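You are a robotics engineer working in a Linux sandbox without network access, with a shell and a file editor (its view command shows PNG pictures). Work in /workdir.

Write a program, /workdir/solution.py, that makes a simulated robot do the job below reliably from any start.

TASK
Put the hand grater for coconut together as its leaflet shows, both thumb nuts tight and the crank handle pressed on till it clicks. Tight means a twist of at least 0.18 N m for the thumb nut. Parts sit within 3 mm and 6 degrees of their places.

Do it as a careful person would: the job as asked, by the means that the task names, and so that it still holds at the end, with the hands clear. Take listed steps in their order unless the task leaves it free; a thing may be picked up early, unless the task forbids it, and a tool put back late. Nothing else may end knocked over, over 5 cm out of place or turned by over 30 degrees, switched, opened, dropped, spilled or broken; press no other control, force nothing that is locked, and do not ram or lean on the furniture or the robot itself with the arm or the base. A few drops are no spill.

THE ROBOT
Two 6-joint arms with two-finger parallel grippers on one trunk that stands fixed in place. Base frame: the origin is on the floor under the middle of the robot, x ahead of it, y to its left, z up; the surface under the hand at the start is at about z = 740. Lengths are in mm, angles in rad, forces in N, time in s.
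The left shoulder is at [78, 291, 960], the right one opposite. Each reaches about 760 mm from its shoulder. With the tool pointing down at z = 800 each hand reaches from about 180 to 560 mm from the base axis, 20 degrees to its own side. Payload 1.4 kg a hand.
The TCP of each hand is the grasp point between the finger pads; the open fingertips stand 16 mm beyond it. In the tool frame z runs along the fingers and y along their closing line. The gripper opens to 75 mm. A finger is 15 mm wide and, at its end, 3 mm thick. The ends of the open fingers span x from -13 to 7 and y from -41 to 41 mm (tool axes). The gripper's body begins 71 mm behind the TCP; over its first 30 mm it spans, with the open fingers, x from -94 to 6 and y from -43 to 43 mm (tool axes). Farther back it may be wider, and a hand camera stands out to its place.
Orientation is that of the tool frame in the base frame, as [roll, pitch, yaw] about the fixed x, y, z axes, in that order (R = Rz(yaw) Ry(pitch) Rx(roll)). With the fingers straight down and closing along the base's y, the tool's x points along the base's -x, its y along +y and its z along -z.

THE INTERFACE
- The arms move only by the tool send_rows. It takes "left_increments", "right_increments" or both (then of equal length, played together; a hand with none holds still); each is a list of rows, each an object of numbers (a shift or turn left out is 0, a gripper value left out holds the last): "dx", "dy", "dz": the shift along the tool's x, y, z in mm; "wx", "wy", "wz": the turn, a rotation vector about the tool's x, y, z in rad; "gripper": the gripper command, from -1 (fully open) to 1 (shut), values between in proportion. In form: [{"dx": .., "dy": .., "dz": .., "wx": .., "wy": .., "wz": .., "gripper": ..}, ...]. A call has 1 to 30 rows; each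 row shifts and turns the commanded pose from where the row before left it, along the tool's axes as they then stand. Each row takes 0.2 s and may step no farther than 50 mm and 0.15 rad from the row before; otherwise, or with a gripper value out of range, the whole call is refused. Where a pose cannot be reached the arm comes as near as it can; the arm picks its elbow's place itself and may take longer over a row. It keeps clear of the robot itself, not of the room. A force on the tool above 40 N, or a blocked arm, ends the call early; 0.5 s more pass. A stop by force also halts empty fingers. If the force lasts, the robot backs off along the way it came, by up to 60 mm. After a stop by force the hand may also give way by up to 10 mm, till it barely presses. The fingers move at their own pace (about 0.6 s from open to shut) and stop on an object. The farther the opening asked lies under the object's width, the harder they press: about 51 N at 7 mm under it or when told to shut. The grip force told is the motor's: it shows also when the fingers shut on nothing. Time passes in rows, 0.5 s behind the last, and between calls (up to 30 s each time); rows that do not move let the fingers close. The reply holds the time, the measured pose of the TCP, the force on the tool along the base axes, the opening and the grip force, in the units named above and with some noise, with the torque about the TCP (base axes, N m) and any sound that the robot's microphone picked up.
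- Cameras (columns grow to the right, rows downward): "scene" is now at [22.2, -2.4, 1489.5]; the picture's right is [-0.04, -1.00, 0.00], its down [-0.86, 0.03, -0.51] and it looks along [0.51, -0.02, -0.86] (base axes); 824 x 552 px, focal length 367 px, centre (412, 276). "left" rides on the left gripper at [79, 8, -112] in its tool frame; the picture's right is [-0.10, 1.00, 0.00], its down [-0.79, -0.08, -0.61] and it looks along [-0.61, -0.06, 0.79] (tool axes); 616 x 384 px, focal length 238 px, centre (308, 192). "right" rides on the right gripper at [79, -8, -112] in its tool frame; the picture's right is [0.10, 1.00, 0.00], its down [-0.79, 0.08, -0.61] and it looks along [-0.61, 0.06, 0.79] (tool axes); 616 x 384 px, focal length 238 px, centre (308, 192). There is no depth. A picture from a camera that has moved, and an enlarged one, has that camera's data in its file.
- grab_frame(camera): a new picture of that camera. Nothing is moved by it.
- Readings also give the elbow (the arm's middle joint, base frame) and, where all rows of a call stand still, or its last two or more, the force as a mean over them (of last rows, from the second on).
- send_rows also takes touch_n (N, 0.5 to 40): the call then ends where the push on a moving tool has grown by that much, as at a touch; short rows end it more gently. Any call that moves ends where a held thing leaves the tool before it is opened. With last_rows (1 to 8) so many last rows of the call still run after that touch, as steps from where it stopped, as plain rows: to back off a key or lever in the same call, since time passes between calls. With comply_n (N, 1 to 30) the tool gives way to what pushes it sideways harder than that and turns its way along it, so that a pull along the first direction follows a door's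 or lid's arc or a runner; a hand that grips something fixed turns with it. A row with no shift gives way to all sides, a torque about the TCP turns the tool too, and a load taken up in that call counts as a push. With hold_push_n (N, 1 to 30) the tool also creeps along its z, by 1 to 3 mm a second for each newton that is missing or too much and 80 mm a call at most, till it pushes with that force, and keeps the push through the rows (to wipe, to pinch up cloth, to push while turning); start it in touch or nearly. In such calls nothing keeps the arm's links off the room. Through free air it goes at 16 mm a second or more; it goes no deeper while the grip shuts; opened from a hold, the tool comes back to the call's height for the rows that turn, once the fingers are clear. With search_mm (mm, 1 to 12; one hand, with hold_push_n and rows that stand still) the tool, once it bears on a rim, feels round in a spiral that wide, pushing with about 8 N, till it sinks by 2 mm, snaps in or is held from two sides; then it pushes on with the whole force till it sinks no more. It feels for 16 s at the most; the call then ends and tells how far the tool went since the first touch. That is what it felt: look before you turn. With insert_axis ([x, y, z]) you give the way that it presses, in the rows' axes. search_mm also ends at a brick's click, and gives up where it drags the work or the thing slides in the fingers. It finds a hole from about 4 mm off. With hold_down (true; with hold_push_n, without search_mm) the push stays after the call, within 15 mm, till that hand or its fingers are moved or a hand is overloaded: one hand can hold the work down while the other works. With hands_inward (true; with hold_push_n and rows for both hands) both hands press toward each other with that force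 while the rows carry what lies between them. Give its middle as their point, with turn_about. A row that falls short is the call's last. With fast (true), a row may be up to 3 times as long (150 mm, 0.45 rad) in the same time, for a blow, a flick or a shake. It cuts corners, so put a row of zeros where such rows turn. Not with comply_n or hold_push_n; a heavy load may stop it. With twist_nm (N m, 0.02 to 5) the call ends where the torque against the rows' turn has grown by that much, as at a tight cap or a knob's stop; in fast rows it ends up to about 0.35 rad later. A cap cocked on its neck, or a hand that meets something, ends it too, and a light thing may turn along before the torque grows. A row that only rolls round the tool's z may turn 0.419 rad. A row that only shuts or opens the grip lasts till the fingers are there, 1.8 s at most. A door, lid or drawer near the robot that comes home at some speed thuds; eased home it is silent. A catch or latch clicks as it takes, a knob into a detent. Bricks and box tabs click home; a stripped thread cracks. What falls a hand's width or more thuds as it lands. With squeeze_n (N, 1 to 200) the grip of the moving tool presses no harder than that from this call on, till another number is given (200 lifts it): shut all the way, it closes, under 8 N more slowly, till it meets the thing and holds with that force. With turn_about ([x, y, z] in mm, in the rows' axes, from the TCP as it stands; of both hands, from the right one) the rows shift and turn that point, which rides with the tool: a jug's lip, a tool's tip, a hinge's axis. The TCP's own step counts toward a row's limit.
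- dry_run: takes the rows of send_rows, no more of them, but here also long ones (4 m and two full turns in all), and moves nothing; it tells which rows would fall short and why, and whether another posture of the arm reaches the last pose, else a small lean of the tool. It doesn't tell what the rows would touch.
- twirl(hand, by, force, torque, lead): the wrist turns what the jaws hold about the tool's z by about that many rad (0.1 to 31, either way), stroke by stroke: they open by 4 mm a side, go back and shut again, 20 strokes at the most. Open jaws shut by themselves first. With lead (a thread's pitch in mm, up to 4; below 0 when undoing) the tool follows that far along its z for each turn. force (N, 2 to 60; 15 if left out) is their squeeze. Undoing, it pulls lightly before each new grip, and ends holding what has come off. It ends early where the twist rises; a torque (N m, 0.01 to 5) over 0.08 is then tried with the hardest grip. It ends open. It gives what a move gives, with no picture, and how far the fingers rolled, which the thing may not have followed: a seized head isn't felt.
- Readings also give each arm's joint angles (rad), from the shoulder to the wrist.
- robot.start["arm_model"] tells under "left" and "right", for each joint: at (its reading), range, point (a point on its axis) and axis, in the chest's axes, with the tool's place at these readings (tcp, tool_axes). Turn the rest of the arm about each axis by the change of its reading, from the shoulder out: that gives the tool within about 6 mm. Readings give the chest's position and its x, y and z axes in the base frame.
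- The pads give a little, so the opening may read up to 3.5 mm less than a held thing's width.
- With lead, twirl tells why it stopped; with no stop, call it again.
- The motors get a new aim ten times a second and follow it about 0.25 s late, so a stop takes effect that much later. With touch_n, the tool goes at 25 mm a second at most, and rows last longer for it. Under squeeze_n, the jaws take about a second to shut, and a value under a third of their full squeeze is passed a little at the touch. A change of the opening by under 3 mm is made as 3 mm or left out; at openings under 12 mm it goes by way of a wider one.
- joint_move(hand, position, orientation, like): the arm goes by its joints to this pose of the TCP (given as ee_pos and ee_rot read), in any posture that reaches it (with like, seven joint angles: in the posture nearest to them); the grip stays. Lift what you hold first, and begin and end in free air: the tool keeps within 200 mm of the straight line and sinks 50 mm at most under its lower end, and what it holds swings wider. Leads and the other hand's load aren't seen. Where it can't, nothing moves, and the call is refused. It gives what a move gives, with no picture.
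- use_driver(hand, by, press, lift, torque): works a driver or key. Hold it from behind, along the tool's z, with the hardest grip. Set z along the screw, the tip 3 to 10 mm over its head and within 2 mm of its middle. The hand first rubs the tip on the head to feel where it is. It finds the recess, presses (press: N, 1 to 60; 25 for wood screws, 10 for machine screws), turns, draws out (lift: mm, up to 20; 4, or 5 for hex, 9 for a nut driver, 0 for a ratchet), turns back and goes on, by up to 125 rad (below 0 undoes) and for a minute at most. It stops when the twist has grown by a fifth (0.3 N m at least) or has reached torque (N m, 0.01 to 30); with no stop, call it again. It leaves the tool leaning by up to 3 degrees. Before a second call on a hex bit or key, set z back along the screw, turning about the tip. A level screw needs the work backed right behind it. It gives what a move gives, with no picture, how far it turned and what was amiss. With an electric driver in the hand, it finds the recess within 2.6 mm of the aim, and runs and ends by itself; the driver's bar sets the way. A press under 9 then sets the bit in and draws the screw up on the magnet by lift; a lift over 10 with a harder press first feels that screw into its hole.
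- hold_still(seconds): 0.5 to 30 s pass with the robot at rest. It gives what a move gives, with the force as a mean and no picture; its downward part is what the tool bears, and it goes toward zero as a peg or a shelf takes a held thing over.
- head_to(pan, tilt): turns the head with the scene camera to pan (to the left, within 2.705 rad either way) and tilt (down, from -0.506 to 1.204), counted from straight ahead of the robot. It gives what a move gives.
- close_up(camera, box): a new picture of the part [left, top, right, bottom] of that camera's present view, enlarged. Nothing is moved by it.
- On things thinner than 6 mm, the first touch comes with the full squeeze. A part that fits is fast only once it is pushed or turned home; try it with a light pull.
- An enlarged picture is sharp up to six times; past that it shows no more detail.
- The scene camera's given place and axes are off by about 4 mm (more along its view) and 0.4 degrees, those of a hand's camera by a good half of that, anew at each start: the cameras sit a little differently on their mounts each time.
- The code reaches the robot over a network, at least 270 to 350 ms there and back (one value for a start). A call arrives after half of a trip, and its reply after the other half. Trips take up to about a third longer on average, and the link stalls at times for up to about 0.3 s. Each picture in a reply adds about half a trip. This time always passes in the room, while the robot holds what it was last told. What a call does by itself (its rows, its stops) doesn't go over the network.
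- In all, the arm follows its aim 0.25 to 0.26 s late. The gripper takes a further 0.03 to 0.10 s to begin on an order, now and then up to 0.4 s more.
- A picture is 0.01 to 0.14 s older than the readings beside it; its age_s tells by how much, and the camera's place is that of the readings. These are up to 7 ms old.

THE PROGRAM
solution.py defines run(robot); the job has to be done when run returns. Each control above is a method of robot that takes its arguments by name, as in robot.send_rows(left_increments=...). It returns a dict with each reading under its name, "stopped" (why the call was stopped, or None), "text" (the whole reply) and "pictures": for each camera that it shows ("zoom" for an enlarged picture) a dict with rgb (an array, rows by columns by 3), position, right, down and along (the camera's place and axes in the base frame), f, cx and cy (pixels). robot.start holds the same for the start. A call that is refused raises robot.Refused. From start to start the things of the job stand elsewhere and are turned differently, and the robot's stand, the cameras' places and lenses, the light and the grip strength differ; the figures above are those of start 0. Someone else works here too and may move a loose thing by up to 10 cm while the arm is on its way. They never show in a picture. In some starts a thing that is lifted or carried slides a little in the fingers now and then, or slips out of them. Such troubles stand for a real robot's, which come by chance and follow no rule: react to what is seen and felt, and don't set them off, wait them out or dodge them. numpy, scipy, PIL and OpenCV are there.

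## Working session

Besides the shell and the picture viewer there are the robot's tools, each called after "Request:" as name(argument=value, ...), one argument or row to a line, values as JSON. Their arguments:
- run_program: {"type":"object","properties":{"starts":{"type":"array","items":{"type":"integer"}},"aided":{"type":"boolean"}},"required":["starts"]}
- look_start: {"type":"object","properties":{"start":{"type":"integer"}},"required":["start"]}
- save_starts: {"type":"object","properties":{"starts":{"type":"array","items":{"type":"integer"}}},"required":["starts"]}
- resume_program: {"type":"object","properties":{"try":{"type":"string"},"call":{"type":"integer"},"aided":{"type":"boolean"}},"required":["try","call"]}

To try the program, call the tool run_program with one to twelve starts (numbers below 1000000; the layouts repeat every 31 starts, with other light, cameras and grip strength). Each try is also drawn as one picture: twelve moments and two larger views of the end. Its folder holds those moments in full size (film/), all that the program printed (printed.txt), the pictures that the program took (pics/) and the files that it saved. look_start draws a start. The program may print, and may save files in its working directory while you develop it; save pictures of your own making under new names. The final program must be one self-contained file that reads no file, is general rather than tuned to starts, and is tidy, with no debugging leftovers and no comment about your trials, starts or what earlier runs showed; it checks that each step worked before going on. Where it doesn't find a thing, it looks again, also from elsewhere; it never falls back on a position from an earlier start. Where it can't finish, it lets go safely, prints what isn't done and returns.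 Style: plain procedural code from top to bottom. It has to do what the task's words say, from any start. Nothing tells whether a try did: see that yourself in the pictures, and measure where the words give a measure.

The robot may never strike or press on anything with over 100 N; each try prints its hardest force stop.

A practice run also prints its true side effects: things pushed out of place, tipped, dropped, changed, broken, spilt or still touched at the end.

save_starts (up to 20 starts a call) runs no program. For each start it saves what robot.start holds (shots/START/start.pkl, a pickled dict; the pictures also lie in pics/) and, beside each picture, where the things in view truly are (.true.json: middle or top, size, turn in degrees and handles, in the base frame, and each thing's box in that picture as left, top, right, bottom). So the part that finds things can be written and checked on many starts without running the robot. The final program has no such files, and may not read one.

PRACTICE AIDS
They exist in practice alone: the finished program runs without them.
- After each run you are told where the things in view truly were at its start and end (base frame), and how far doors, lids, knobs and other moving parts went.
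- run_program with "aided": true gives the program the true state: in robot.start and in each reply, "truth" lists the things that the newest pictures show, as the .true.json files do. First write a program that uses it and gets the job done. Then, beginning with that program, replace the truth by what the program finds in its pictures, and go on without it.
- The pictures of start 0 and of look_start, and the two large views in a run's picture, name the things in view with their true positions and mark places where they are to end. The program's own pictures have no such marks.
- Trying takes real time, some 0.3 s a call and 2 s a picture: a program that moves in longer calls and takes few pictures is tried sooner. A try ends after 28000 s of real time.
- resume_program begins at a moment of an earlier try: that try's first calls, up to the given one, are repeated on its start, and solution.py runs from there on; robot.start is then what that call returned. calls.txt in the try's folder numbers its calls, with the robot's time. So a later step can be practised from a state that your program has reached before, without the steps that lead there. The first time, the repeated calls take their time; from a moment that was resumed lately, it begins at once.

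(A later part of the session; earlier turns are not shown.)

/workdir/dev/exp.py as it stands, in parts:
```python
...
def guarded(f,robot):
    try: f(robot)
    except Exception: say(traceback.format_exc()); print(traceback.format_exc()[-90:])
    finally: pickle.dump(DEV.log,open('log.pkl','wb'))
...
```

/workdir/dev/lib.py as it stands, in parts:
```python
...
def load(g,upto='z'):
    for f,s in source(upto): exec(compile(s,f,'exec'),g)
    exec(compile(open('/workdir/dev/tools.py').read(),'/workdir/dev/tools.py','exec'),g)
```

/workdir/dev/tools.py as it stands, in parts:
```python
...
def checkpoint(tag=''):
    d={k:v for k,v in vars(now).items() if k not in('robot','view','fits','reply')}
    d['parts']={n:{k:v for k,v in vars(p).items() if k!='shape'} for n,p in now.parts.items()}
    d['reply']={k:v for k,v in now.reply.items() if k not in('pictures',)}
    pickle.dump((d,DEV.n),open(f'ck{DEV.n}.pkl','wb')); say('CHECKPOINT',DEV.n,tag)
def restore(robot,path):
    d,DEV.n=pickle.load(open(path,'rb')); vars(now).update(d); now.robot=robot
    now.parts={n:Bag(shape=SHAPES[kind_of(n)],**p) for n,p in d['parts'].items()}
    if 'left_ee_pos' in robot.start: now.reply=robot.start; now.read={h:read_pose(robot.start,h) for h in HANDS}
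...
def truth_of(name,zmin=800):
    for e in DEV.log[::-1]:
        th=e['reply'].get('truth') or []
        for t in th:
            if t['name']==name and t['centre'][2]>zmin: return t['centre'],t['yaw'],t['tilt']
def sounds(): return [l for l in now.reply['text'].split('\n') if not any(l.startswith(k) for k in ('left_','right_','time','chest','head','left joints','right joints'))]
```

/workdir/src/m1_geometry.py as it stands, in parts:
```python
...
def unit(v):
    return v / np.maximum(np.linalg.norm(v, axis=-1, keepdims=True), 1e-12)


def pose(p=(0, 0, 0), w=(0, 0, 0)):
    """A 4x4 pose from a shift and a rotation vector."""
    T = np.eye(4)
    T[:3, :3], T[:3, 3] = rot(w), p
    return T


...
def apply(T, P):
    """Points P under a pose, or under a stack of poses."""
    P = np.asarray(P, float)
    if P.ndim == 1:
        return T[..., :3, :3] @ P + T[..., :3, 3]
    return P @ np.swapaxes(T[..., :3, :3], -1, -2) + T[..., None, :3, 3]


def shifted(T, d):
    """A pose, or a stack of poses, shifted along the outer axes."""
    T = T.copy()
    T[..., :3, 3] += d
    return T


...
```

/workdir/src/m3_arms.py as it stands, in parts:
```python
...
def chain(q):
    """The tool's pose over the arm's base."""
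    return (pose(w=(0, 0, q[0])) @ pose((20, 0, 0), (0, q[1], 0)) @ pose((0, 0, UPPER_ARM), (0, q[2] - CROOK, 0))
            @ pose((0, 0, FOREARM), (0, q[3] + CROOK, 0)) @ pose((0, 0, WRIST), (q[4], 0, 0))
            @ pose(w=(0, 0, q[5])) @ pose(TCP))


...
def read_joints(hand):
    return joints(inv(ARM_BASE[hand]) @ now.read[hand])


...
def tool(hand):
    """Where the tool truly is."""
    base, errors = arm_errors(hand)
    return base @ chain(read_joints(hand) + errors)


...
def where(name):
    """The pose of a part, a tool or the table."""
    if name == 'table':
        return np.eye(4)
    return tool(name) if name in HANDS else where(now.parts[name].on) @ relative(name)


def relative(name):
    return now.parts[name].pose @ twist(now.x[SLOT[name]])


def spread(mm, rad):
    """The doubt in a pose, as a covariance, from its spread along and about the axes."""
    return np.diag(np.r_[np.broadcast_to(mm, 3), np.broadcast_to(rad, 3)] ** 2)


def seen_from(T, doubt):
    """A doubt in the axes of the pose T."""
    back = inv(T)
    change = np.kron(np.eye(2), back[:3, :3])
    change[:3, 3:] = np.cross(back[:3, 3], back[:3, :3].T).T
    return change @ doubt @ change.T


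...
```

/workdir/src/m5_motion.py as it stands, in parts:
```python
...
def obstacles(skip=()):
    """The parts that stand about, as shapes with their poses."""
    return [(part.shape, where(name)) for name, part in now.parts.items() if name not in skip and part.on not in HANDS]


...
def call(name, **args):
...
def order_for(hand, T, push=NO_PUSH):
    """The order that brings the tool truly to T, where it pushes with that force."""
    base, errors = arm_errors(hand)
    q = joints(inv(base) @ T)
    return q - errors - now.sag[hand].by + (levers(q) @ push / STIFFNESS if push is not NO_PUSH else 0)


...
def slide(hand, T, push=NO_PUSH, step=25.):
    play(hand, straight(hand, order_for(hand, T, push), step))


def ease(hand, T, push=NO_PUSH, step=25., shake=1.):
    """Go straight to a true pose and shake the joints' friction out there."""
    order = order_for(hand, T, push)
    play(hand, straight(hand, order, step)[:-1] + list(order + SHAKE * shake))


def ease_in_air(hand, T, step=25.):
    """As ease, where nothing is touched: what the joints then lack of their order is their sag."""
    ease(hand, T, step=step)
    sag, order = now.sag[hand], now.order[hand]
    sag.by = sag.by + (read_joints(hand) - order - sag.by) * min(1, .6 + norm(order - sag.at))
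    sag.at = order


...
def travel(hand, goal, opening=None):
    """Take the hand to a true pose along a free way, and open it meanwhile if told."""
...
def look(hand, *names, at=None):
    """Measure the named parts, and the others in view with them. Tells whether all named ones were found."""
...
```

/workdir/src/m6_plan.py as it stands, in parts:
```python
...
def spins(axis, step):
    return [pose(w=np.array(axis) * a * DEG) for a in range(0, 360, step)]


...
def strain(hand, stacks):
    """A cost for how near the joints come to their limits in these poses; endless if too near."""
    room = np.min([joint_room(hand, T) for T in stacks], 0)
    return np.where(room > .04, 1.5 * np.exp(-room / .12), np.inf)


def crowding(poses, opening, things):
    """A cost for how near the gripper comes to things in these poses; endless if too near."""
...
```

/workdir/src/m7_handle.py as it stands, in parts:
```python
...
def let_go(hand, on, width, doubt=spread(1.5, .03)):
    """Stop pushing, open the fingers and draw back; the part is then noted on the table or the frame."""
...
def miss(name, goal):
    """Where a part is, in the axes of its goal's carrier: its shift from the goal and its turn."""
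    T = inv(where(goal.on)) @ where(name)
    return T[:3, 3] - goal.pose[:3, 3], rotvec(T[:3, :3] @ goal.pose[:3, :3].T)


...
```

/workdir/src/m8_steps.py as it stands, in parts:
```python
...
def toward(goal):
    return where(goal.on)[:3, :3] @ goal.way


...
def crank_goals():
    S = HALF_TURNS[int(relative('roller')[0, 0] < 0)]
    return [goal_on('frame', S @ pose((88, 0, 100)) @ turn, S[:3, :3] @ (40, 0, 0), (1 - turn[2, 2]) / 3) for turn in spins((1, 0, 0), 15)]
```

```bash
cd /workdir; cat src/m7_handle.py src/m8_steps.py; cat dev/tools.py dev/exp.py dev/lib.py dev/offline.py dev/d.sh
```

```text
# ---------------------------------------------------------------- picking up and letting go

def park(hand):
    """Draw a hand back to its own side."""
    side = 1 if hand == 'left' else -1
    goal = ARM_BASE[hand] @ chain([side * .9, -.1, 1.75, 1.4, 0, 0])
    if gap(tool(hand), goal)[0] > 60:
        travel(hand, goal)


def reach_for(hand, name, grip):
    """Bring the open fingers round a part, looking at it on the way."""
    park(other(hand))
    travel(hand, backed(where(name) @ grip.T, AHEAD), grip.opening)
    must_see(hand, name)
    ease_in_air(hand, backed(where(name) @ grip.T, AHEAD / 2))
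    must_see(hand, name)
    ease(hand, where(name) @ grip.T, step=12., shake=.8)


def pick(hand, name, grip):
    reach_for(hand, name, grip)
    T = twist(untwist(inv(tool(hand)) @ where(name) @ grip.T) * (1, 0, 1, 0, 1, 0)) @ inv(grip.T)
    set_grip(hand, 0)
    if not -4.5 < opening_of(hand) - grip.width < 3:
        set_grip(hand, grip.opening)
        slide(hand, backed(tool(hand), AHEAD))
        raise Trouble(f'the fingers did not close well on the {name}')
    note(name, hand, T, grip_spread(T, 1.5, .035))
    slide(hand, shifted(tool(hand), UP * 35), step=15.)
    must_see(hand, name)


def let_go(hand, on, width, doubt=spread(1.5, .03)):
    """Stop pushing, open the fingers and draw back; the part is then noted on the table or the frame."""
    name, T = held_by(hand), tool(hand)
    note(name, on, inv(where(on)) @ where(name), doubt)
    slide(hand, T)
    set_grip(hand, width + 10)
    slide(hand, backed(T, 30), step=10.)


def aim(hand, goal, shift=0):
    """The tool's pose that brings its part to the goal, which is told on the frame or the table."""
    return shifted(where(goal.on) @ goal.pose, shift) @ inv(relative(held_by(hand)))


def miss(name, goal):
    """Where a part is, in the axes of its goal's carrier: its shift from the goal and its turn."""
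    T = inv(where(goal.on)) @ where(name)
    return T[:3, 3] - goal.pose[:3, 3], rotvec(T[:3, :3] @ goal.pose[:3, :3].T)


def put_down(hand, goal, width):
    """Set the held part down on the table."""
    name = held_by(hand)
    travel(hand, aim(hand, goal, goal.above))
    must_see(hand, name)
    ease_in_air(hand, aim(hand, goal, UP * 8), step=12.)
    must_see(hand, name)
    ease(hand, aim(hand, goal), -UP * 2.5, step=6.)
    look(hand, name)
    let_go(hand, 'table', width)
    T = shifted(goal.pose, (where(name)[:3, 3] - goal.pose[:3, 3]) * (1, 1, 0))
    note(name, 'table', T, flat_spread(T, 2.5, .04))
    must_see(hand, name)


# ---------------------------------------------------------------- putting a part into a fit

def toward(goal):
    return where(goal.on)[:3, :3] @ goal.way


def left_to_go(name, goal):
    return -miss(name, goal)[0] @ goal.way


def mouth_of(name, goal):
    """How far before its goal a part begins to come near what is there."""
    things = [(now.parts[n].shape, where(n)) for n in now.parts if n == 'frame' or now.parts[n].on == 'frame']
    T = where(goal.on) @ goal.pose
    return next((back for back in np.arange(goal.far, 0, -1.)
                 if room_for(now.parts[name].shape, shifted(T, -toward(goal) * back), things, 6.) < 4.5), 0)


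def line_up(hand, goal, back, mm, deg):
    """Hold the part that far before its goal, and look and correct till it is in line."""
    name = held_by(hand)
    for tries in range(7):
        ease_in_air(hand, aim(hand, goal, -toward(goal) * back), step=15.)
        must_see(hand, name, 'frame')
        off, turned = miss(name, goal)
        say('line up', off, turned / DEG)
        if max(norm(np.cross(off, goal.way)) / mm, norm(turned) / (deg * DEG)) < 1 + .15 * tries:
            break


def advance(hand, goal, back, push):
    """Ease the part on till it is that far before its goal, pushing so hard. Tells by how much it fell short."""
    name = held_by(hand)
    ease(hand, aim(hand, goal, -toward(goal) * back), toward(goal) * push, step=8.)
    doubt_more(name, grip_spread(relative(name), .3, .012))
    must_see(hand, name, 'frame')
    say('advance', back, push, miss(name, goal)[0], miss(name, goal)[1] / DEG)
    return left_to_go(name, goal) - back


def put_in(hand, goal, mm, deg, pushes=(1.5, 3, 5, 8), near=1.2):
    """Carry the held part to a fit and put it in; where it catches, draw it back and line it up anew."""
    name = held_by(hand)
    travel(hand, aim(hand, goal, goal.above))
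    ease_in_air(hand, aim(hand, goal, goal.above))
    must_see(hand, name, 'frame')
    mouth = mouth_of(name, goal)
    say('mouth', mouth)
    for _ in range(9):
        line_up(hand, goal, mouth, mm, deg)
        stops = np.arange(mouth - 10, 4, -25)
        if all(any(advance(hand, goal, back, push) < 3 for push in (0, 2.5)) for back in stops):
            if any(advance(hand, goal, 0, push) < near for push in pushes):
                return
        slide(hand, shifted(tool(hand), toward(goal) * (left_to_go(name, goal) - mouth - 2)), step=10.)
    raise Trouble(f'the {name} does not go in')


# ---------------------------------------------------------------- the leaflet's steps

def nudge_plan():
    """A hand and a pose, on the pan, in which shut fingers press on its floor between the frame's walls."""
    things, best = obstacles(['pan']), None
    ends = [where('pan'), where('frame') @ pan_home()]
    for y in (0, 15, -15, 30, -30):
        for tip in grips_at((0, y, 0), (1, 0, 0), 0, 0, tilts=range(-45, 46, 5), beyond=16, cost=abs(y) / 60):
            tip.T = shifted(tip.T, UP * (3 - apply(tip.T, gripper_shape(0).corners)[:, 2].min()))
            for hand in HANDS:
                cost = tip.cost + strain(hand, [S @ T for S in ends for T in (tip.T, backed(tip.T, 50))])
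                if cost < (best.cost if best else np.inf):
                    cost += sum(crowding([shifted(S @ tip.T, UP * 8), backed(S @ tip.T, 50)], 0, things + [(SHAPES['pan'], S)])
                                for S in ends)
                    if cost < (best.cost if best else np.inf):
                        best = Bag(hand=hand, T=tip.T, cost=cost)
    return best


def pan_home():
    return pose((0, 0, 18)) @ HALF_TURNS[int(relative('pan')[0, 0] < 0)]


def note_pan(shift, mm, ridge):
    """Note the pan anew, shifted on the frame: with one end on the ridge at that side (1 or -1), or flat (0)."""
    T = inv(where('frame')) @ shifted(where('pan'), shift)
    y = ridge * max(ridge * T[1, 3], 2.5) if ridge else np.clip(T[1, 3], -2, 2)
    tilt = 4.5 / (132 - min(abs(y), 60)) * ridge
    T = pose((T[0, 3], y, 18 + 65 * abs(tilt)), (tilt, 0, 0)) @ pose(w=(0, 0, np.arctan2(T[1, 0], T[0, 0])))
    note('pan', 'frame', T, spread((min(mm, 2.5), mm if ridge else 1.5, .2), (.003, .003, .025)))


def pan_ridge():
    """The side at which the pan is seen to lie on a ridge, or 0."""
    lean = relative('pan')[1, 2]
    return -np.sign(lean) * (abs(lean) > .55 * DEG)


def nudge_pan(force=3.5):
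    """Press on the pan's floor, draw the pan off the ridge and up to the other one, then to the middle."""
    plan, home = nudge_plan(), goal_on('frame', pan_home(), UP)
    hand = plan.hand
    say('nudge', hand, plan.cost, untwist(plan.T))
    park(other(hand))

    def tip():
        return where('frame') @ shifted(home.pose, miss('pan', home)[0]) @ plan.T

    def way_home():
        return where('frame')[:3, :3] @ (miss('pan', home)[0] * (-1, -1, 0))

    travel(hand, backed(tip(), 50), 0)
    must_see(hand, 'pan', 'frame')
    ease_in_air(hand, shifted(tip(), UP * 8), step=15.)
    must_see(hand, 'pan', 'frame')
    ease(hand, tip(), -UP * force, step=5.)
    look(hand, 'pan', 'frame')
    turned, friction = tool(hand)[:3, :3].T, 2.
    for _ in range(12):
        way, ridge, before = way_home(), pan_ridge(), tool(hand)[:3, 3]
        say('pan', rel('pan'), 'friction', friction, 'tip', (inv(where('pan')) @ tool(hand))[:3, 3])
        if norm(way) < 1. and not ridge:
            break
        last = ridge and norm(way) < 22
        step = way - where('frame')[:3, 1] * ridge * 9 if last else way * min(1, 25 / norm(way), 1 - 8 * abs(ridge) / norm(way))
        ease(hand, axes(*turned, before + step), unit(step) * friction - UP * force, step=5.)
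        moved = (tool(hand)[:3, 3] - before) * (1, 1, 0)
        note_pan(moved, 1 + .3 * norm(moved), 0 if last else ridge)
        look(hand, 'pan', 'frame')
        if not last:
            friction = np.clip(friction + np.clip(.25 * (step - way + way_home()) @ unit(step), -.6, .6), 0, 4)
    here = axes(*turned, tool(hand)[:3, 3])
    ease(hand, here, shake=.7)
    slide(hand, shifted(here, UP * 20), step=8.)
    note_pan(0, 1.5, pan_ridge())
    must_see(hand, 'pan', 'frame')
    say('pan', rel('pan'))
    slide(hand, backed(tip(), 50))


def block_goals(sides):
    return [goal_on('frame', HALF_TURNS[k] @ pose((60, 0, 82)) @ turn, UP * 68) for k in sides for turn in HALF_TURNS]


def roller_goals():
    return [goal_on('frame', S @ pose((0, 0, 100)) @ turn, UP * 62) for S in HALF_TURNS for turn in spins((1, 0, 0), 15)]


def hopper_goals():
    return [goal_on('frame', S @ pose((0, 0, 128)), UP * 40) for S in HALF_TURNS]


def crank_goals():
    S = HALF_TURNS[int(relative('roller')[0, 0] < 0)]
    return [goal_on('frame', S @ pose((88, 0, 100)) @ turn, S[:3, :3] @ (40, 0, 0), (1 - turn[2, 2]) / 3) for turn in spins((1, 0, 0), 15)]
import pickle,json,time,os
from sheet import sheet
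np.set_printoptions(precision=2,suppress=True,linewidth=200)
TRUE_NAMES={'grater frame':'frame','catch pan':'pan','bearing block':'block','pinned roller':'roller','feed hopper':'hopper','wooden pusher':'pusher','crank handle':'crank','thumb nut':'nut'}
def truth_poses(things):
    out={};cnt={}
    for t in things:
        k=TRUE_NAMES.get(t['name'])
        if not k or 'centre' not in t: continue
        n=k
        if k in('block','nut'): cnt[k]=cnt.get(k,0)+1; n=f'{k} {cnt[k]}'
        x,y,z=t['centre']; a=t['yaw']*DEG
        if k=='roller': T=pose((x,y,763),(0,0,a+np.pi/2))@pose((-15,0,0))
        elif k=='crank': T=pose((x,y,753.5),(0,0,a-np.pi/2))@pose(w=(88*DEG,0,0))@pose((-34.5,0,27))
        else: T=pose((x,y,740),(0,0,a))
        out[n]=T
    return out
def overlay(view,names=None,scale=1,poses=None):
    im=cv2.resize(view.rgb,None,fx=scale,fy=scale,interpolation=cv2.INTER_CUBIC).copy()
    for n in names or now.parts:
        T=poses[n] if poses else inv(camera(view.hand))@where(n)
        p=edge_points(view,SHAPES[kind_of(n)],T,covers_in(view,n),spacing=3/scale)
        for x,y in (p.u+.5)*scale-.5: im[int(round(y)),int(round(x))]=(0,255,255)
    return im

def say(*a):
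    open('dbg.txt','a').write(f"[{DEV.n}|{now.reply.get('time',0) if hasattr(now,'reply') else 0:.0f}] "+' '.join(str(x) for x in a)+'\n')
DEV=Bag(n=0,log=[],views=0)
def brief(r,h):
    return f"pos {np.array(r[h+'_ee_pos'])} F {np.array(r[h+'_ft_force'])} M {np.array(r[h+'_torque'])} w {r[h+'_gripper_width']} g {r[h+'_grasp_force']}"
def wrap_dev():
    g=globals(); call0=g['call']; look0=g['look']
    def call_(name,**a):
        try: r=call0(name,**a)
        except Trouble as e: say('REFUSED',e); raise
        finally: DEV.n+=1
        hs=[h for h in HANDS if h+'_increments' in a or a.get('hand')==h]
        if name not in('grab_frame','close_up'):
            extra=[l for l in r['text'].split('\n') if not any(l.startswith(k) for k in ('left_','right_','time','chest','head'))]
            say(name,{k:(len(v) if k.endswith('increments') else v) for k,v in a.items()},*[brief(r,h) for h in hs if h+'_ee_pos' in r],'STOP '+r['stopped'] if r.get('stopped') else '',*extra)
        DEV.log.append(dict(n=DEV.n,name=name,args=a,reply={k:v for k,v in r.items() if k!='pictures'}))
        return r
    def look_(hand,*names,**k):
        C0=tool(hand); t=time.time(); ok=look0(hand,*names,**k); d=gap(C0,tool(hand))
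        say(f'look {hand} {names} ok={bool(ok)} f={now.view.f:.0f} {time.time()-t:.1f}s corr {d[0]:.1f}mm {d[1]/DEG:.2f}deg',*[f"{n[:3]}{n[-1] if ' ' in n else ''} {f.count}/{f.quality*100:.0f}/{f.painted*100:.0f}/{f.surprise:.1f}"+('' if f.good else '!') for n,f in now.fits.items() if f])
        keep_view(now.view)
        return ok
    g['call']=call_; g['look']=look_
def keep_view(v):
    os.makedirs('ov',exist_ok=True); cv2.imwrite(f'ov/{DEV.n:04d}.jpg',overlay(v)[...,::-1],[1,90])
    pickle.dump(dict(hand=v.hand,rgb=v.rgb,f=v.f,centre=v.centre,read=v.read,opening=opening_of(v.hand),C=camera(v.hand),mount=mount(v.hand),parts={n:(p.on,where(n)) for n,p in now.parts.items()},
        good={n:bool(f and f.good) for n,f in getattr(now,'fits',{}).items()}),open(f'ov/{DEV.n:04d}.pkl','wb'))
def checkpoint(tag=''):
    d={k:v for k,v in vars(now).items() if k not in('robot','view','fits','reply')}
    d['parts']={n:{k:v for k,v in vars(p).items() if k!='shape'} for n,p in now.parts.items()}
    d['reply']={k:v for k,v in now.reply.items() if k not in('pictures',)}
    pickle.dump((d,DEV.n),open(f'ck{DEV.n}.pkl','wb')); say('CHECKPOINT',DEV.n,tag)
def restore(robot,path):
    d,DEV.n=pickle.load(open(path,'rb')); vars(now).update(d); now.robot=robot
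    now.parts={n:Bag(shape=SHAPES[kind_of(n)],**p) for n,p in d['parts'].items()}
    if 'left_ee_pos' in robot.start: now.reply=robot.start; now.read={h:read_pose(robot.start,h) for h in HANDS}
def from_truth(things):
    for n,T in truth_poses(things).items(): note(n,'table',T,flat_spread(T,1,.015) if n not in('crank','roller') else spread(2,.05))
def rel(n,on='frame'):
    d=untwist(inv(where(on))@where(n)); return np.r_[d[:3],d[3:]/DEG]
def err(h,T):
    S=tool(h); return np.r_[S[:3,3]-T[:3,3],rotvec(S[:3,:3]@T[:3,:3].T)/DEG]

def ground_from_truth(things):
    g=np.full(CELLS,TABLE); X,Y=np.meshgrid(*[CORNER[i]+CELL*(np.arange(CELLS[i])+.5) for i in (0,1)],indexing='ij')
    for t in things:
        if t['name'] in TRUE_NAMES or 'size' not in t or 'centre' not in t or t['foot_top_z'][0]<700: continue
        a=t['yaw']*DEG; dx,dy=X-t['centre'][0],Y-t['centre'][1]; u,v=dx*np.cos(a)+dy*np.sin(a),-dx*np.sin(a)+dy*np.cos(a)
        m=(np.abs(u)<t['size'][0]/2+10)&(np.abs(v)<t['size'][1]/2+10); g[m]=np.maximum(g[m],t['foot_top_z'][1])
    now.ground=g; crude_table()
def aided_begin(robot):
    begin(robot); things=robot.start['truth']; from_truth(things); ground_from_truth(things)
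def tell_truth():
    for e in DEV.log[::-1]:
        if e['reply'].get('truth'):
            th=e['reply']['truth']; F=[t for t in th if t['name']=='grater frame']
            if not F: continue
            F=F[0]; S=inv(pose((*F['centre'][:2],740),(0,0,F['yaw']*DEG)))
            say('TRUTH frame',F['centre'],F['yaw'],*[f"| {TRUE_NAMES[t['name']]} {apply(S,t['centre'])} y{t['yaw']-F['yaw']:.0f} t{t['tilt']}" for t in th if t['name'] in TRUE_NAMES and 'centre' in t and t is not F and norm(apply(S,t['centre'])[:2])<150 and t['centre'][2]>768]); return
def crude_table():
    now.table=np.zeros(CELLS,np.uint8); P=np.concatenate([apply(where(n),p.shape.corners) for n,p in now.parts.items()]+[[[240,-700,0],[700,-700,0]]])
    cv2.fillConvexPoly(now.table,cv2.convexHull(np.int32((P[:,1::-1]-CORNER[::-1])/CELL)),1); now.table=now.table>0
def level(T): return np.r_[T[:2, 3], np.arctan2(T[1, 0], T[0, 0])]
def truth_of(name,zmin=800):
    for e in DEV.log[::-1]:
        th=e['reply'].get('truth') or []
        for t in th:
            if t['name']==name and t['centre'][2]>zmin: return t['centre'],t['yaw'],t['tilt']
def sounds(): return [l for l in now.reply['text'].split('\n') if not any(l.startswith(k) for k in ('left_','right_','time','chest','head','left joints','right joints'))]
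import sys,traceback; sys.path.insert(0,'/workdir/dev')
import lib; lib.load(globals()); wrap_dev()
def guarded(f,robot):
    try: f(robot)
    except Exception: say(traceback.format_exc()); print(traceback.format_exc()[-90:])
    finally: pickle.dump(DEV.log,open('log.pkl','wb'))
def show(p): say('PLAN',p.hand,f'cost {p.cost:.2f}','grip',untwist(p.grip.T),'goal',untwist(p.goal.pose))
"""dev loader: exec the modules into the caller's globals"""
import glob,sys,pickle,json,time
sys.path.insert(0,'/workdir/dev')
def source(upto='z'):
    return [(f,open(f).read()) for f in sorted(glob.glob('/workdir/src/m*.py')) if f.split('/')[-1][:len(upto)]<=upto]
def load(g,upto='z'):
    for f,s in source(upto): exec(compile(s,f,'exec'),g)
    exec(compile(open('/workdir/dev/tools.py').read(),'/workdir/dev/tools.py','exec'),g)
import sys; sys.path.insert(0,'/workdir/dev'); import lib; lib.load(globals())
import glob
def things_of(s):
    th={}
    for f in glob.glob(f'/workdir/shots/{s}/pics/*.true.json'):
        for t in json.load(open(f))['things']: th[(t['name'],tuple(t.get('centre',())))]=t
    return list(th.values())
class Fake:
    Refused=ValueError
    def __init__(s,k): s.start=pickle.load(open(f'/workdir/shots/{k}/start.pkl','rb'))
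def setup(k):
    begin(Fake(k)); th=things_of(k); from_truth(th); ground_from_truth(th)
def label_image(view):
    """paint index per pixel by painter's order; -1 none"""
    lab=np.full(view.rgb.shape[:2],-1,np.int16); items=[]
    for n,p in now.parts.items():
        T=inv(camera(view.hand))@where(n)
        for s in p.shape.solids:
            C=apply(T,s.corners)
            if C[:,2].min()>20: items.append((norm(C.mean(0)),C,PAINTS.index(s.paint)+10*NAMES.index(n)))
    for s in view.gripper[0]: items.append((0,apply(view.gripper[1],s.corners),-2))
    for d,C,k in sorted(items,key=lambda i:-i[0]): cv2.fillConvexPoly(lab,cv2.convexHull(np.int32(np.clip(project(view,C),-5000,5000)*8)),int(k),shift=3)
    return lab
#!/bin/bash
# usage: d.sh RUN [from-call] [max lines] [keep-pattern] : compact debug log (default: only say() lines and failed looks)
f=$(ls -d runs/$(printf %03d $1)_*)/dbg.txt
sed -E "s/ (left|right) joints allow.*//; s/send_rows \{'(left|right)_increments': ([0-9]+)/rows \1 \2/; s/ +/ /g; s/\[ /[/g; s/ \]/]/g" $f | awk -F'[][|]' -v n=${2:-0} '($2=="" || $2+0>=n || $0 !~ /^\[/)' | grep -E "${4:-.}" | { if [ -z "$4" ]; then grep -vE "\] (rows .*g [0-9.-]+ ?$|hold_still \{[^}]*\} ?$|look .*ok=True)"; else cat; fi; } | cut -c1-220 | head -${3:-50}
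```

```bash
cd /workdir; python - <<'E'
import pickle
L=pickle.load(open('runs/024_start0/log.pkl','rb'))
for e in L[-22:]:
    r=e['reply']
    if e['name']=='send_rows':
        print(e['n'],[l for l in r['text'].split('\n') if not l.startswith(('left_','right_','time','chest','head'))], r.get('right_ft_force'))
print([k for k in L[-2]['reply']])
print(L[-2]['reply']['text'])
E
cat runs/024_start0/printed.txt | tail -30; ls runs/024_start0
```

```text
415 ["right joints allow a turn about the tool's z of: [1.745, -2.269]"] [0.0, -0.2, 0.1]
417 ["right joints allow a turn about the tool's z of: [1.745, -2.269]"] [0.3, -0.8, 0.2]
419 ["right joints allow a turn about the tool's z of: [1.745, -2.269]"] [-0.8, -0.1, -0.7]
421 ["right joints allow a turn about the tool's z of: [1.745, -2.269]"] [0.9, 0.1, -0.2]
423 ["right joints allow a turn about the tool's z of: [1.745, -2.269]"] [-0.4, -0.2, -0.9]
425 ["right joints allow a turn about the tool's z of: [1.745, -2.269]"] [-0.8, -0.1, -0.6]
427 ["right joints allow a turn about the tool's z of: [1.745, -2.443]"] [-0.4, -2.6, -0.5]
429 ["right joints allow a turn about the tool's z of: [1.745, -2.443]"] [0.8, -5.1, 0.1]
431 ["right joints allow a turn about the tool's z of: [1.745, -2.443]"] [1.4, -8.7, -1.1]
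433 ["right joints allow a turn about the tool's z of: [1.745, -2.443]"] [1.9, -10.9, 0.2]
435 ["right joints allow a turn about the tool's z of: [1.745, -2.443]"] [1.6, -14.5, 1.1]
['stopped', 'text', 'time', 'left_ee_pos', 'left_ee_rot', 'left_ft_force', 'left_torque', 'left_gripper_width', 'left_grasp_force', 'left_joint angles', 'left_elbow', 'right_ee_pos', 'right_ee_rot', 'right_ft_force', 'right_torque', 'right_gripper_width', 'right_grasp_force', 'right_joint angles', 'right_elbow', "right joints allow a turn about the tool's z of", 'chest position', 'chest axes', 'head pan, tilt', 'truth']
time: 804.7
left_ee_pos: [194.6, 492.7, 1032.2]
left_ee_rot: [-3.133, 0.18, -2.248]
left_ft_force: [-0.1, -0.1, -0.2]
left_torque: [0.03, 0.03, 0.0]
left_gripper_width: 66.2
left_grasp_force: 0.1
left_joint angles: [-0.963, -0.119, 0.0, 1.712, 1.368, 1.55, -0.068]
left_elbow: [54.1, 291.1, 1221.9]
right_ee_pos: [553.9, -117.7, 852.4]
right_ee_rot: [-3.12, 0.443, -3.054]
right_ft_force: [1.6, -14.5, 1.1]
right_torque: [0.01, 0.0, 0.19]
right_gripper_width: 6.1
right_grasp_force: 50.6
right_joint angles: [0.377, 0.853, 0.0, 1.138, 0.731, 1.714, 0.264]
right_elbow: [263.1, -219.1, 1134.0]
right joints allow a turn about the tool's z of: [1.745, -2.443]
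chest position: [-0.0, -0.4, 959.9]
chest axes: [[1.0, 0.0, 0.0], [0.0, 1.0, 0.0004], [0.0, -0.0004, 1.0]]
head pan, tilt: [-0.035, 1.033]
calls.txt
ck407.pkl
ck422.pkl
ck426.pkl
ck428.pkl
ck430.pkl
ck432.pkl
ck434.pkl
ck436.pkl
dbg.txt
film
film.png
log.pkl
ov
pics
printed.txt
solution.py
```

```bash
cd /workdir; dev/d.sh 24 400 40 'RES|advance|line up|mouth|in hand'; ls tmp | head -80; ls runs/024_start0/film
```

```text
[407|759] in hand [-1. -0.1 -1.06 -0. 0.01 -0.01]
[410|764] mouth 21.0
[412|767] line up [-22.07 -0.27 -1.67] [-0.26 -0.27 -0.04]
[414|770] line up [-22.82 0.33 -1.46] [-0.03 0.07 -0.03]
[416|773] line up [-22.57 0.28 3.42] [-0.15 -0.15 -0.05]
[418|776] line up [-23.67 -1.38 2.54] [-0.27 0.13 -0.06]
[420|778] line up [-22.98 0.7 -3.2] [0.25 -0.01 -0.04]
[422|782] line up [-23.1 -0.78 -0.07] [-0.23 -0.08 0.09]
[424|785] advance 13 0 [-12.83 0.09 -0.73] [-0.55 -0.15 -0.07]
[426|788] advance 0 0 [-1.04 0.17 0.57] [0.51 -0.16 0.68]
[426|788] RES 0 ([562.0, -143.0, 847.0], 2.0, 90) ([530.0, -22.0, 812.0], 92.0, 0) [-0.8, -0.1, -0.6] []
[428|791] advance 0 3 [0.29 0.84 0.29] [-0.06 -0.26 0.62]
[428|791] RES 3 ([561.0, -142.0, 847.0], 2.0, 90) ([530.0, -22.0, 812.0], 92.0, 0) [-0.4, -2.6, -0.5] []
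[430|795] advance 0 6 [0.41 0.46 0.16] [-0.01 -0.1 0.77]
[430|795] RES 6 ([562.0, -142.0, 847.0], 2.0, 90) ([530.0, -22.0, 812.0], 92.0, 0) [0.8, -5.1, 0.1] []
[432|798] advance 0 9 [0.63 0.14 -0.1] [-0.33 -0.3 0.96]
[432|798] RES 9 ([562.0, -142.0, 847.0], 2.0, 90) ([530.0, -22.0, 812.0], 92.0, 0) [1.4, -8.7, -1.1] []
[434|801] advance 0 12 [0.72 0.11 -0.16] [-0.4 -0.51 1.07]
[434|801] RES 12 ([562.0, -142.0, 847.0], 2.0, 90) ([530.0, -22.0, 812.0], 92.0, 0) [1.9, -10.9, 0.2] []
[436|805] advance 0 15 [0.76 0.02 -0.14] [-0.24 -0.55 1.17]
[436|805] RES 15 ([562.0, -141.0, 846.0], 3.0, 90) ([530.0, -22.0, 812.0], 92.0, 0) [1.6, -14.5, 1.1] []
a.png
b.png
c1.py
c2.py
c3.py
c4.py
col.pkl
f1.py
f2.py
f3.py
fit.pkl
fit2.pkl
ims.pkl
k1.py
m1.py
ov0.png
ov1.png
ov2.png
ov3.png
p1.py
p2.py
p3.py
q1.py
q2.py
q3.py
s1.py
t1.py
t2.py
t3.py
t4.py
t5.py
t6.py
t7.py
v1.py
z1.py
z2.py
z3.py
z4.py
z5.py
z6.py
z7.py
z8.py
z9.py
00_536s.png
01_568s.png
02_568s.png
03_599s.png
04_633s.png
05_668s.png
06_668s.png
07_706s.png
08_744s.png
09_785s.png
10_785s.png
11_805s.png
```

View /workdir/runs/024_start0/film.png

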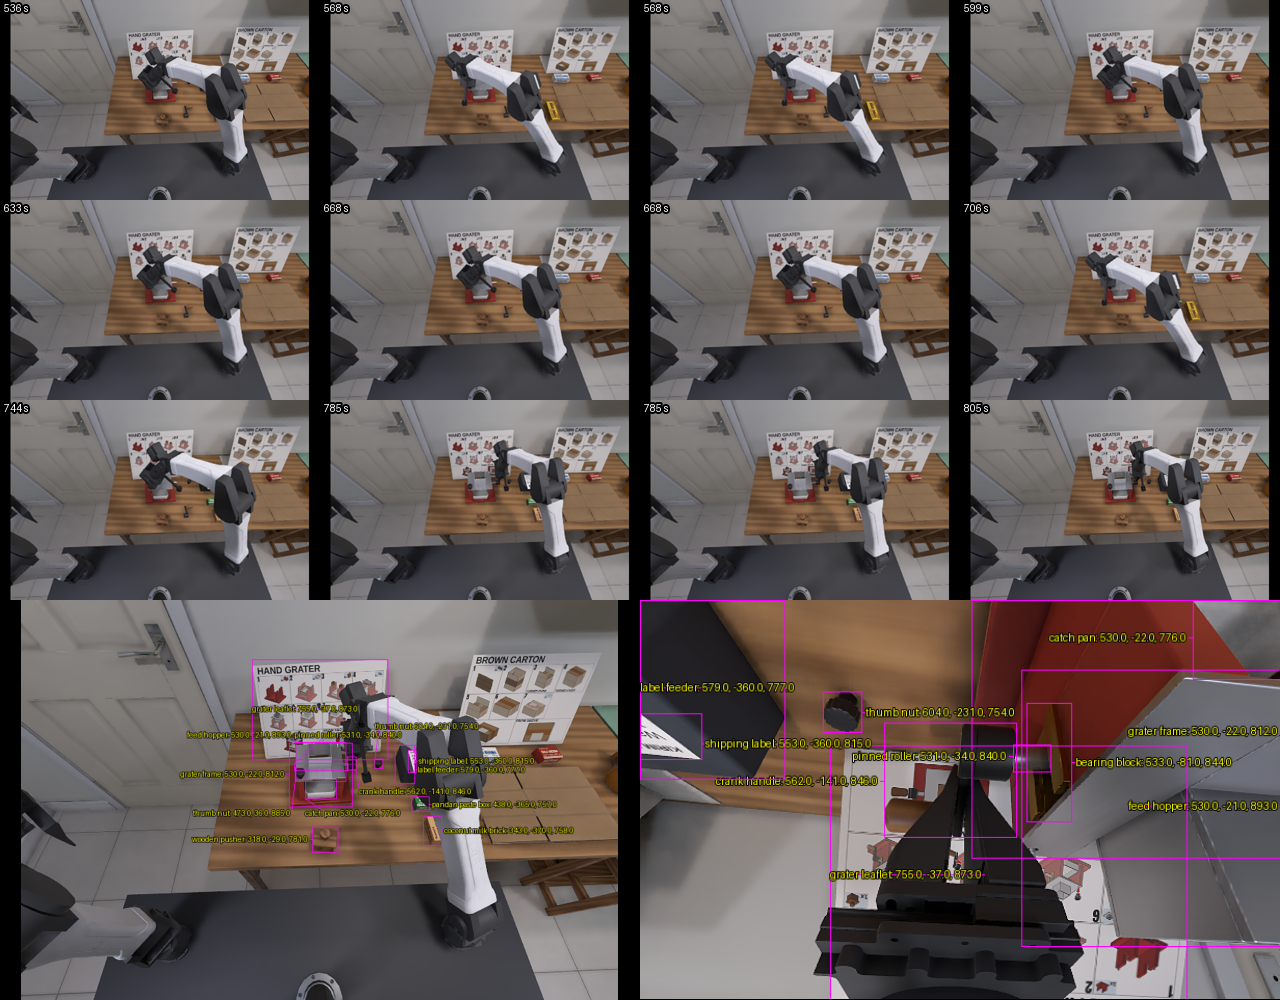

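```bash
cd /workdir; cat >> src/m8_steps.py <<'E'


def press_plan(force=25.):
    """A hand and a pose, on the frame, in which shut fingers press on the crank's hub with the least give."""
    S = HALF_TURNS[int(relative('roller')[0, 0] < 0)]
    frame, best, things = where('frame'), None, obstacles()
    push = -force * (frame @ S)[:3, 0]
    tips = np.array([pose(w=(0, 0, side * DEG)) @ pose(w=(0, -(90 + dip) * DEG, 0)) @ roll
                     for side in range(-45, 46, 15) for dip in range(0, 61, 10) for roll in spins(UP, 30)])
    ends = apply(tips, np.array([(x, y, 16.) for x in (-8, 6) for y in (-3, 3)]))
    ends = np.take_along_axis(ends, np.argsort(ends[..., :1], 1), 1)
    tips = S @ shifted(tips, (114, 0, 100) - np.c_[ends[:, 0, 0], ends[:, :3, 1:].mean(1)])
    for hand in HANDS:
        costs = strain(hand, [frame @ tips, shifted(frame @ tips, -unit(push) * 25)])
        for T, cost in zip(tips[costs < np.inf], costs[costs < np.inf]):
            rest, order = order_for(hand, frame @ T), order_for(hand, frame @ T, push)
            cost += gap(chain(rest), chain(order))[0] / 40 - 2 * (frame @ T)[:3, 2] @ unit(push)
            if cost < (best.cost if best else np.inf) and np.all((JOINT_LOW < order) & (order < JOINT_HIGH)):
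                cost += crowding([shifted(frame @ T, -unit(push) * d) for d in (8, 25)], 0, things)
                if cost < (best.cost if best else np.inf):
                    best = Bag(hand=hand, T=T, way=unit(push), cost=cost, lead=gap(chain(rest), chain(order))[0])
    return best
E
cat > solution.py <<'E'
exec(open('/workdir/dev/exp.py').read())
def main(robot):
    restore(robot,'/workdir/runs/024_start0/ck436.pkl'); h='right'; n='crank'
    ease(h,tool(h)); look(h,n,'frame'); say(rel(n),rel('roller'))
    let_go(h,'frame',16,seen_from(np.eye(4),spread((1.5,.3,.3),(.6,.02,.02))))
    call('hold_still',seconds=2.)
    look(h,n,'frame'); say('RES',rel(n),truth_of('crank handle',760),truth_of('pinned roller')); checkpoint('released')
    t=time.time(); p=press_plan(); say('plan',p,time.time()-t); h=p.hand
    travel(h,shifted(where('frame')@p.T,-p.way*25),0); look(h,n,'frame')
    ease_in_air(h,shifted(where('frame')@p.T,-p.way*8)); look(h,n,'frame'); checkpoint('before press')
    for F in (4,10,14,17,20,23,26,29):
        slide(h,where('frame')@p.T,p.way*F,step=10.); s=sounds(); f=now.reply[h+'_ft_force']; look(h,n,'frame')
        say('RES',F,f,s,rel(n),err(h,where('frame')@p.T),truth_of('crank handle',760),truth_of('grater frame'))
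        if any('click' in x for x in s): break
    checkpoint()
    slide(h,where('frame')@p.T); slide(h,shifted(where('frame')@p.T,-p.way*25));  look(h,n,'frame'); checkpoint()
def run(robot): guarded(main,robot)
E
```

```text
(no output)
```

Request:
resume_program(
  try="024_start0",
  call=436,
  aided=true,
)

```text
start 0: the program ran to its end; ended at 823 s after 8 calls; force stops 0; side effects: kit label is still touched; picture: runs/025_start0/film.png
truly, at the start (base frame, mm): grater frame middle [530.0, -22.0, 812.0], turned 92.0 degrees; catch pan middle [368.0, 225.0, 758.0], turned -90.0 degrees; bearing block middle [275.0, 215.0, 762.0], turned -5.0 degrees; bearing block middle [325.0, 140.0, 762.0], turned 84.0 degrees; pinned roller middle [394.0, 20.0, 763.0], turned -180.0 degrees; feed hopper middle [523.0, 172.0, 765.0], turned -88.0 degrees; wooden pusher middle [318.0, -29.0, 781.0], turned 83.0 degrees; crank handle middle [378.0, -194.0, 753.0], turned 6.0 degrees; thumb nut middle [497.0, -184.0, 754.0], turned -178.0 degrees; thumb nut middle [604.0, -231.0, 754.0], turned -161.0 degrees; flour box middle [363.0, -460.0, 760.0], turned 0.0 degrees; coconut milk brick middle [343.0, -370.0, 758.0], turned 2.0 degrees; brown carton left bottom flap middle [343.0, -615.0, 749.0], turned to 0.0 degrees (shut 90.0, open 0.0); pandan paste box middle [438.0, -365.0, 757.0], turned -87.0 degrees; brown carton front bottom flap middle [339.0, -650.0, 742.0], turned to 0.0 degrees (shut 90.0, open 0.0); brown carton left wall middle [433.0, -615.0, 749.0], turned to 2.0 degrees (shut 90.0, open 0.0)
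truly, at the end (base frame, mm): grater frame middle [530.0, -22.0, 812.0], turned 92.0 degrees; catch pan middle [530.0, -22.0, 776.0], turned 92.0 degrees; bearing block middle [533.0, -81.0, 844.0], turned -87.0 degrees; pinned roller middle [531.0, -34.0, 840.0], turned -178.0 degrees; feed hopper middle [530.0, -21.0, 893.0], turned -88.0 degrees; wooden pusher middle [318.0, -29.0, 781.0], turned 83.0 degrees; crank handle middle [505.0, -158.0, 755.0], turned 124.0 degrees; thumb nut middle [473.0, 36.0, 885.0], turned 136.0 degrees; thumb nut middle [604.0, -231.0, 754.0], turned -161.0 degrees; shipping label middle [553.0, -360.0, 815.0], turned -90.0 degrees; pandan paste box middle [438.0, -365.0, 757.0], turned -87.0 degrees; label feeder middle [579.0, -360.0, 777.0], turned -90.0 degrees; coconut milk brick middle [343.0, -370.0, 758.0], turned 2.0 degrees; flour box middle [363.0, -460.0, 760.0], turned 0.0 degrees; grater leaflet middle [755.0, -37.0, 873.0], turned -87.0 degrees; brown carton left wall middle [433.0, -615.0, 749.0], turned to 2.0 degrees (shut 90.0, open 0.0)
truly, parts that move: brown carton left bottom flap turns from 90 (shut) to 0 (open) degrees: 0 at the start, 0 to 0 on the way, 0 at the end; brown carton front bottom flap turns from 90 (shut) to 0 (open) degrees: 0 at the start, 0 to 0 on the way, 0 at the end; brown carton left wall turns from 90 (shut) to 0 (open) degrees: 2 at the start, 2 to 2 on the way, 2 at the end; brown carton left top flap turns from 90 (shut) to 0 (open) degrees: 0 at the start, 0 to 0 on the way, 0 at the end
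d in row 27 (right hand): the arm was blocked; the commanded pose is now the measured one
```

```bash
cd /workdir; dev/d.sh 25 0 40 '.' | cut -c1-260
```

```text
[437|808] rows right 10} pos [554.3 -125. 851.5] F [1.3 -0.5 0.7] M [0.04 0.04 0.02] w 6.1 g 50.9 
[438|808] look right ('crank', 'frame') ok=True f=324 2.1s corr 6.7mm 1.05deg fra 262/66/72/5.1 hop 252/75/89/2.0 rol 23/73/43/0.8 cra 111/77/81/0.7 blo1 182/77/75/2.6 nut2 62/79/94/1.0
[438|808] [-87.88 0.3 99.81 2.39 -143.27 -108.63] [0.9 -0.15 100.39 0.16 23.74 178.27]
[439|810] rows right 1} pos [555. -127.3 852.] F [3.6 0.1 -0.8] M [0.02 0.02 0.01] w 6.1 g 50.7 
[440|811] rows right 1} pos [554.7 -126.4 851.6] F [0.2 0.8 0.8] M [-0.01 0.02 0.] w 25.9 g 0.1 
[441|812] rows right 3} pos [544.5 -126.7 878.1] F [2.4 0.2 -0.3] M [0.02 0.01 0.03] w 25.9 g 0.1 
[442|815] hold_still {'seconds': 2.0} 
[443|815] look right ('crank', 'frame') ok=False f=373 1.5s corr 1.5mm 0.31deg fra 169/75/88/2.6 hop 335/73/86/4.1 pan 27/46/100/0.5! rol 22/84/50/0.1 cra 215/38/4/3.7! blo1 162/77/72/1.8
[443|815] RES [-87.88 0.3 99.81 2.39 -143.27 -108.63] ([562.0, -142.0, 847.0], 2.0, 90) ([531.0, -34.0, 840.0], -178.0, 90)
[443|815] CHECKPOINT 443 released
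[443|815] plan namespace(hand='right', T=array([[0.34, -0. , 0.94, -131.09],
 [-0. , -1. , -0. , 1.],
 [0.94, 0. , -0.34, 104.22],
 [0. , 0. , 0. , 1.]]), way=array([-0.04, 1. , -0.]), cost=np.float64(0.2645929916976728), lead=np.float64(74.16104316890214)) 0.2369236946105957
[444|822] rows right 28} pos [449.2 -204.4 861.7] F [0.4 0.1 -0.3] M [-0.03 -0.02 -0.02] w 0.0 g 40.0 STOP stopped in row 27 (right hand): the arm was blocked; the commanded pose is now the measured one
[444|822] Traceback (most recent call last):
 File "<string>", line 4, in guarded
 File "solution.py", line 9, in main
 travel(h,shifted(where('frame')@p.T,-p.way*25),0); look(h,n,'frame')
 ~~~~~~^^^^^^^^^^^^^^^^^^^^^^^^^^^^^^^^^^^^^^^^^^^
 File "/workdir/src/m5_motion.py", line 184, in travel
 play(hand, orders[1:] or orders, opening)
 ~~~~^^^^^^^^^^^^^^^^^^^^^^^^^^^^^^^^^^^^^
 File "/workdir/src/m5_motion.py", line 113, in play
 raise Trouble(f"the {hand} arm stopped: {reply['stopped'] or 'out of reach'}")
<run_path>.Trouble: the right arm stopped: stopped in row 27 (right hand): the arm was blocked; the commanded pose is now the measured one
```

View /workdir/runs/025_start0/film.png

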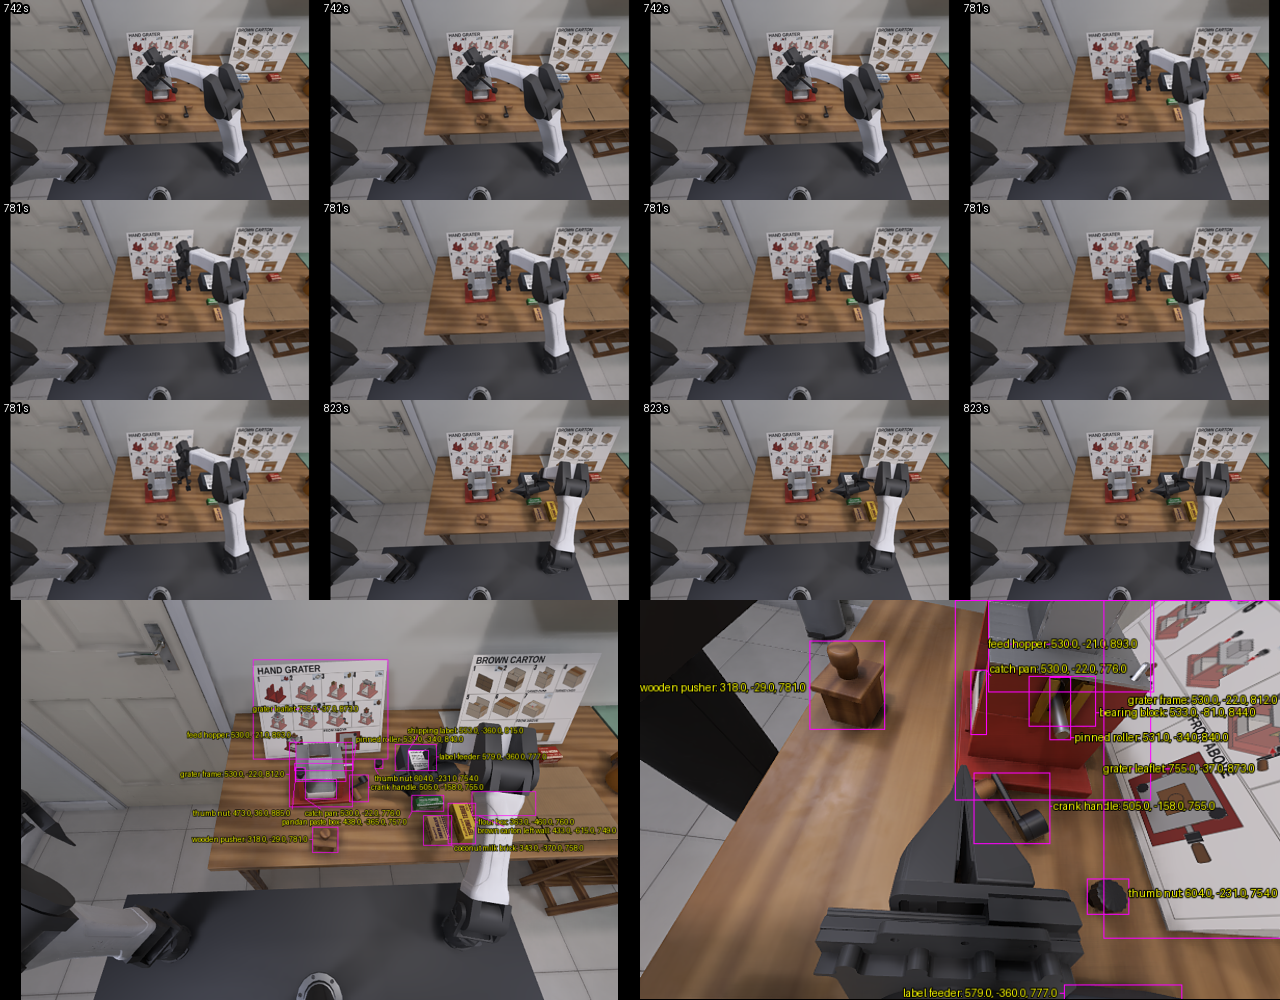

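```bash
cd /workdir; cat > solution.py <<'E'
exec(open('/workdir/dev/exp.py').read())
def main(robot):
    restore(robot,'/workdir/runs/024_start0/ck436.pkl'); h='right'; n='crank'
    g=min(crank_goals(),key=lambda g:norm(miss(n,g)[1])); T=aim(h,g)
    try:
      for F in (16,17,18,19,20,21,22,24):
        slide(h,T,toward(g)*F,step=5.); s=sounds(); f=now.reply[h+'_ft_force']
        say('RES',F,f,s,gap(chain(now.order[h]),chain(read_joints(h))),(now.order[h]-read_joints(h))/DEG)
    except Trouble as e: say(e)
    look(h,n,'frame'); say('RES',rel(n),truth_of('crank handle',760),truth_of('grater frame'))
    ax=tool(h)[:3,:3].T@toward(g)
    for k in range(3):
        call('send_rows',right_increments=[{}]*15,hold_push_n=28,insert_axis=[float(a) for a in ax],hold_down=True); say('RES',now.reply[h+'_ft_force'],sounds())
    look(h,n,'frame'); say('RES',rel(n),truth_of('crank handle',760),truth_of('grater frame'))
def run(robot): guarded(main,robot)
E
```

```text
(no output)
```

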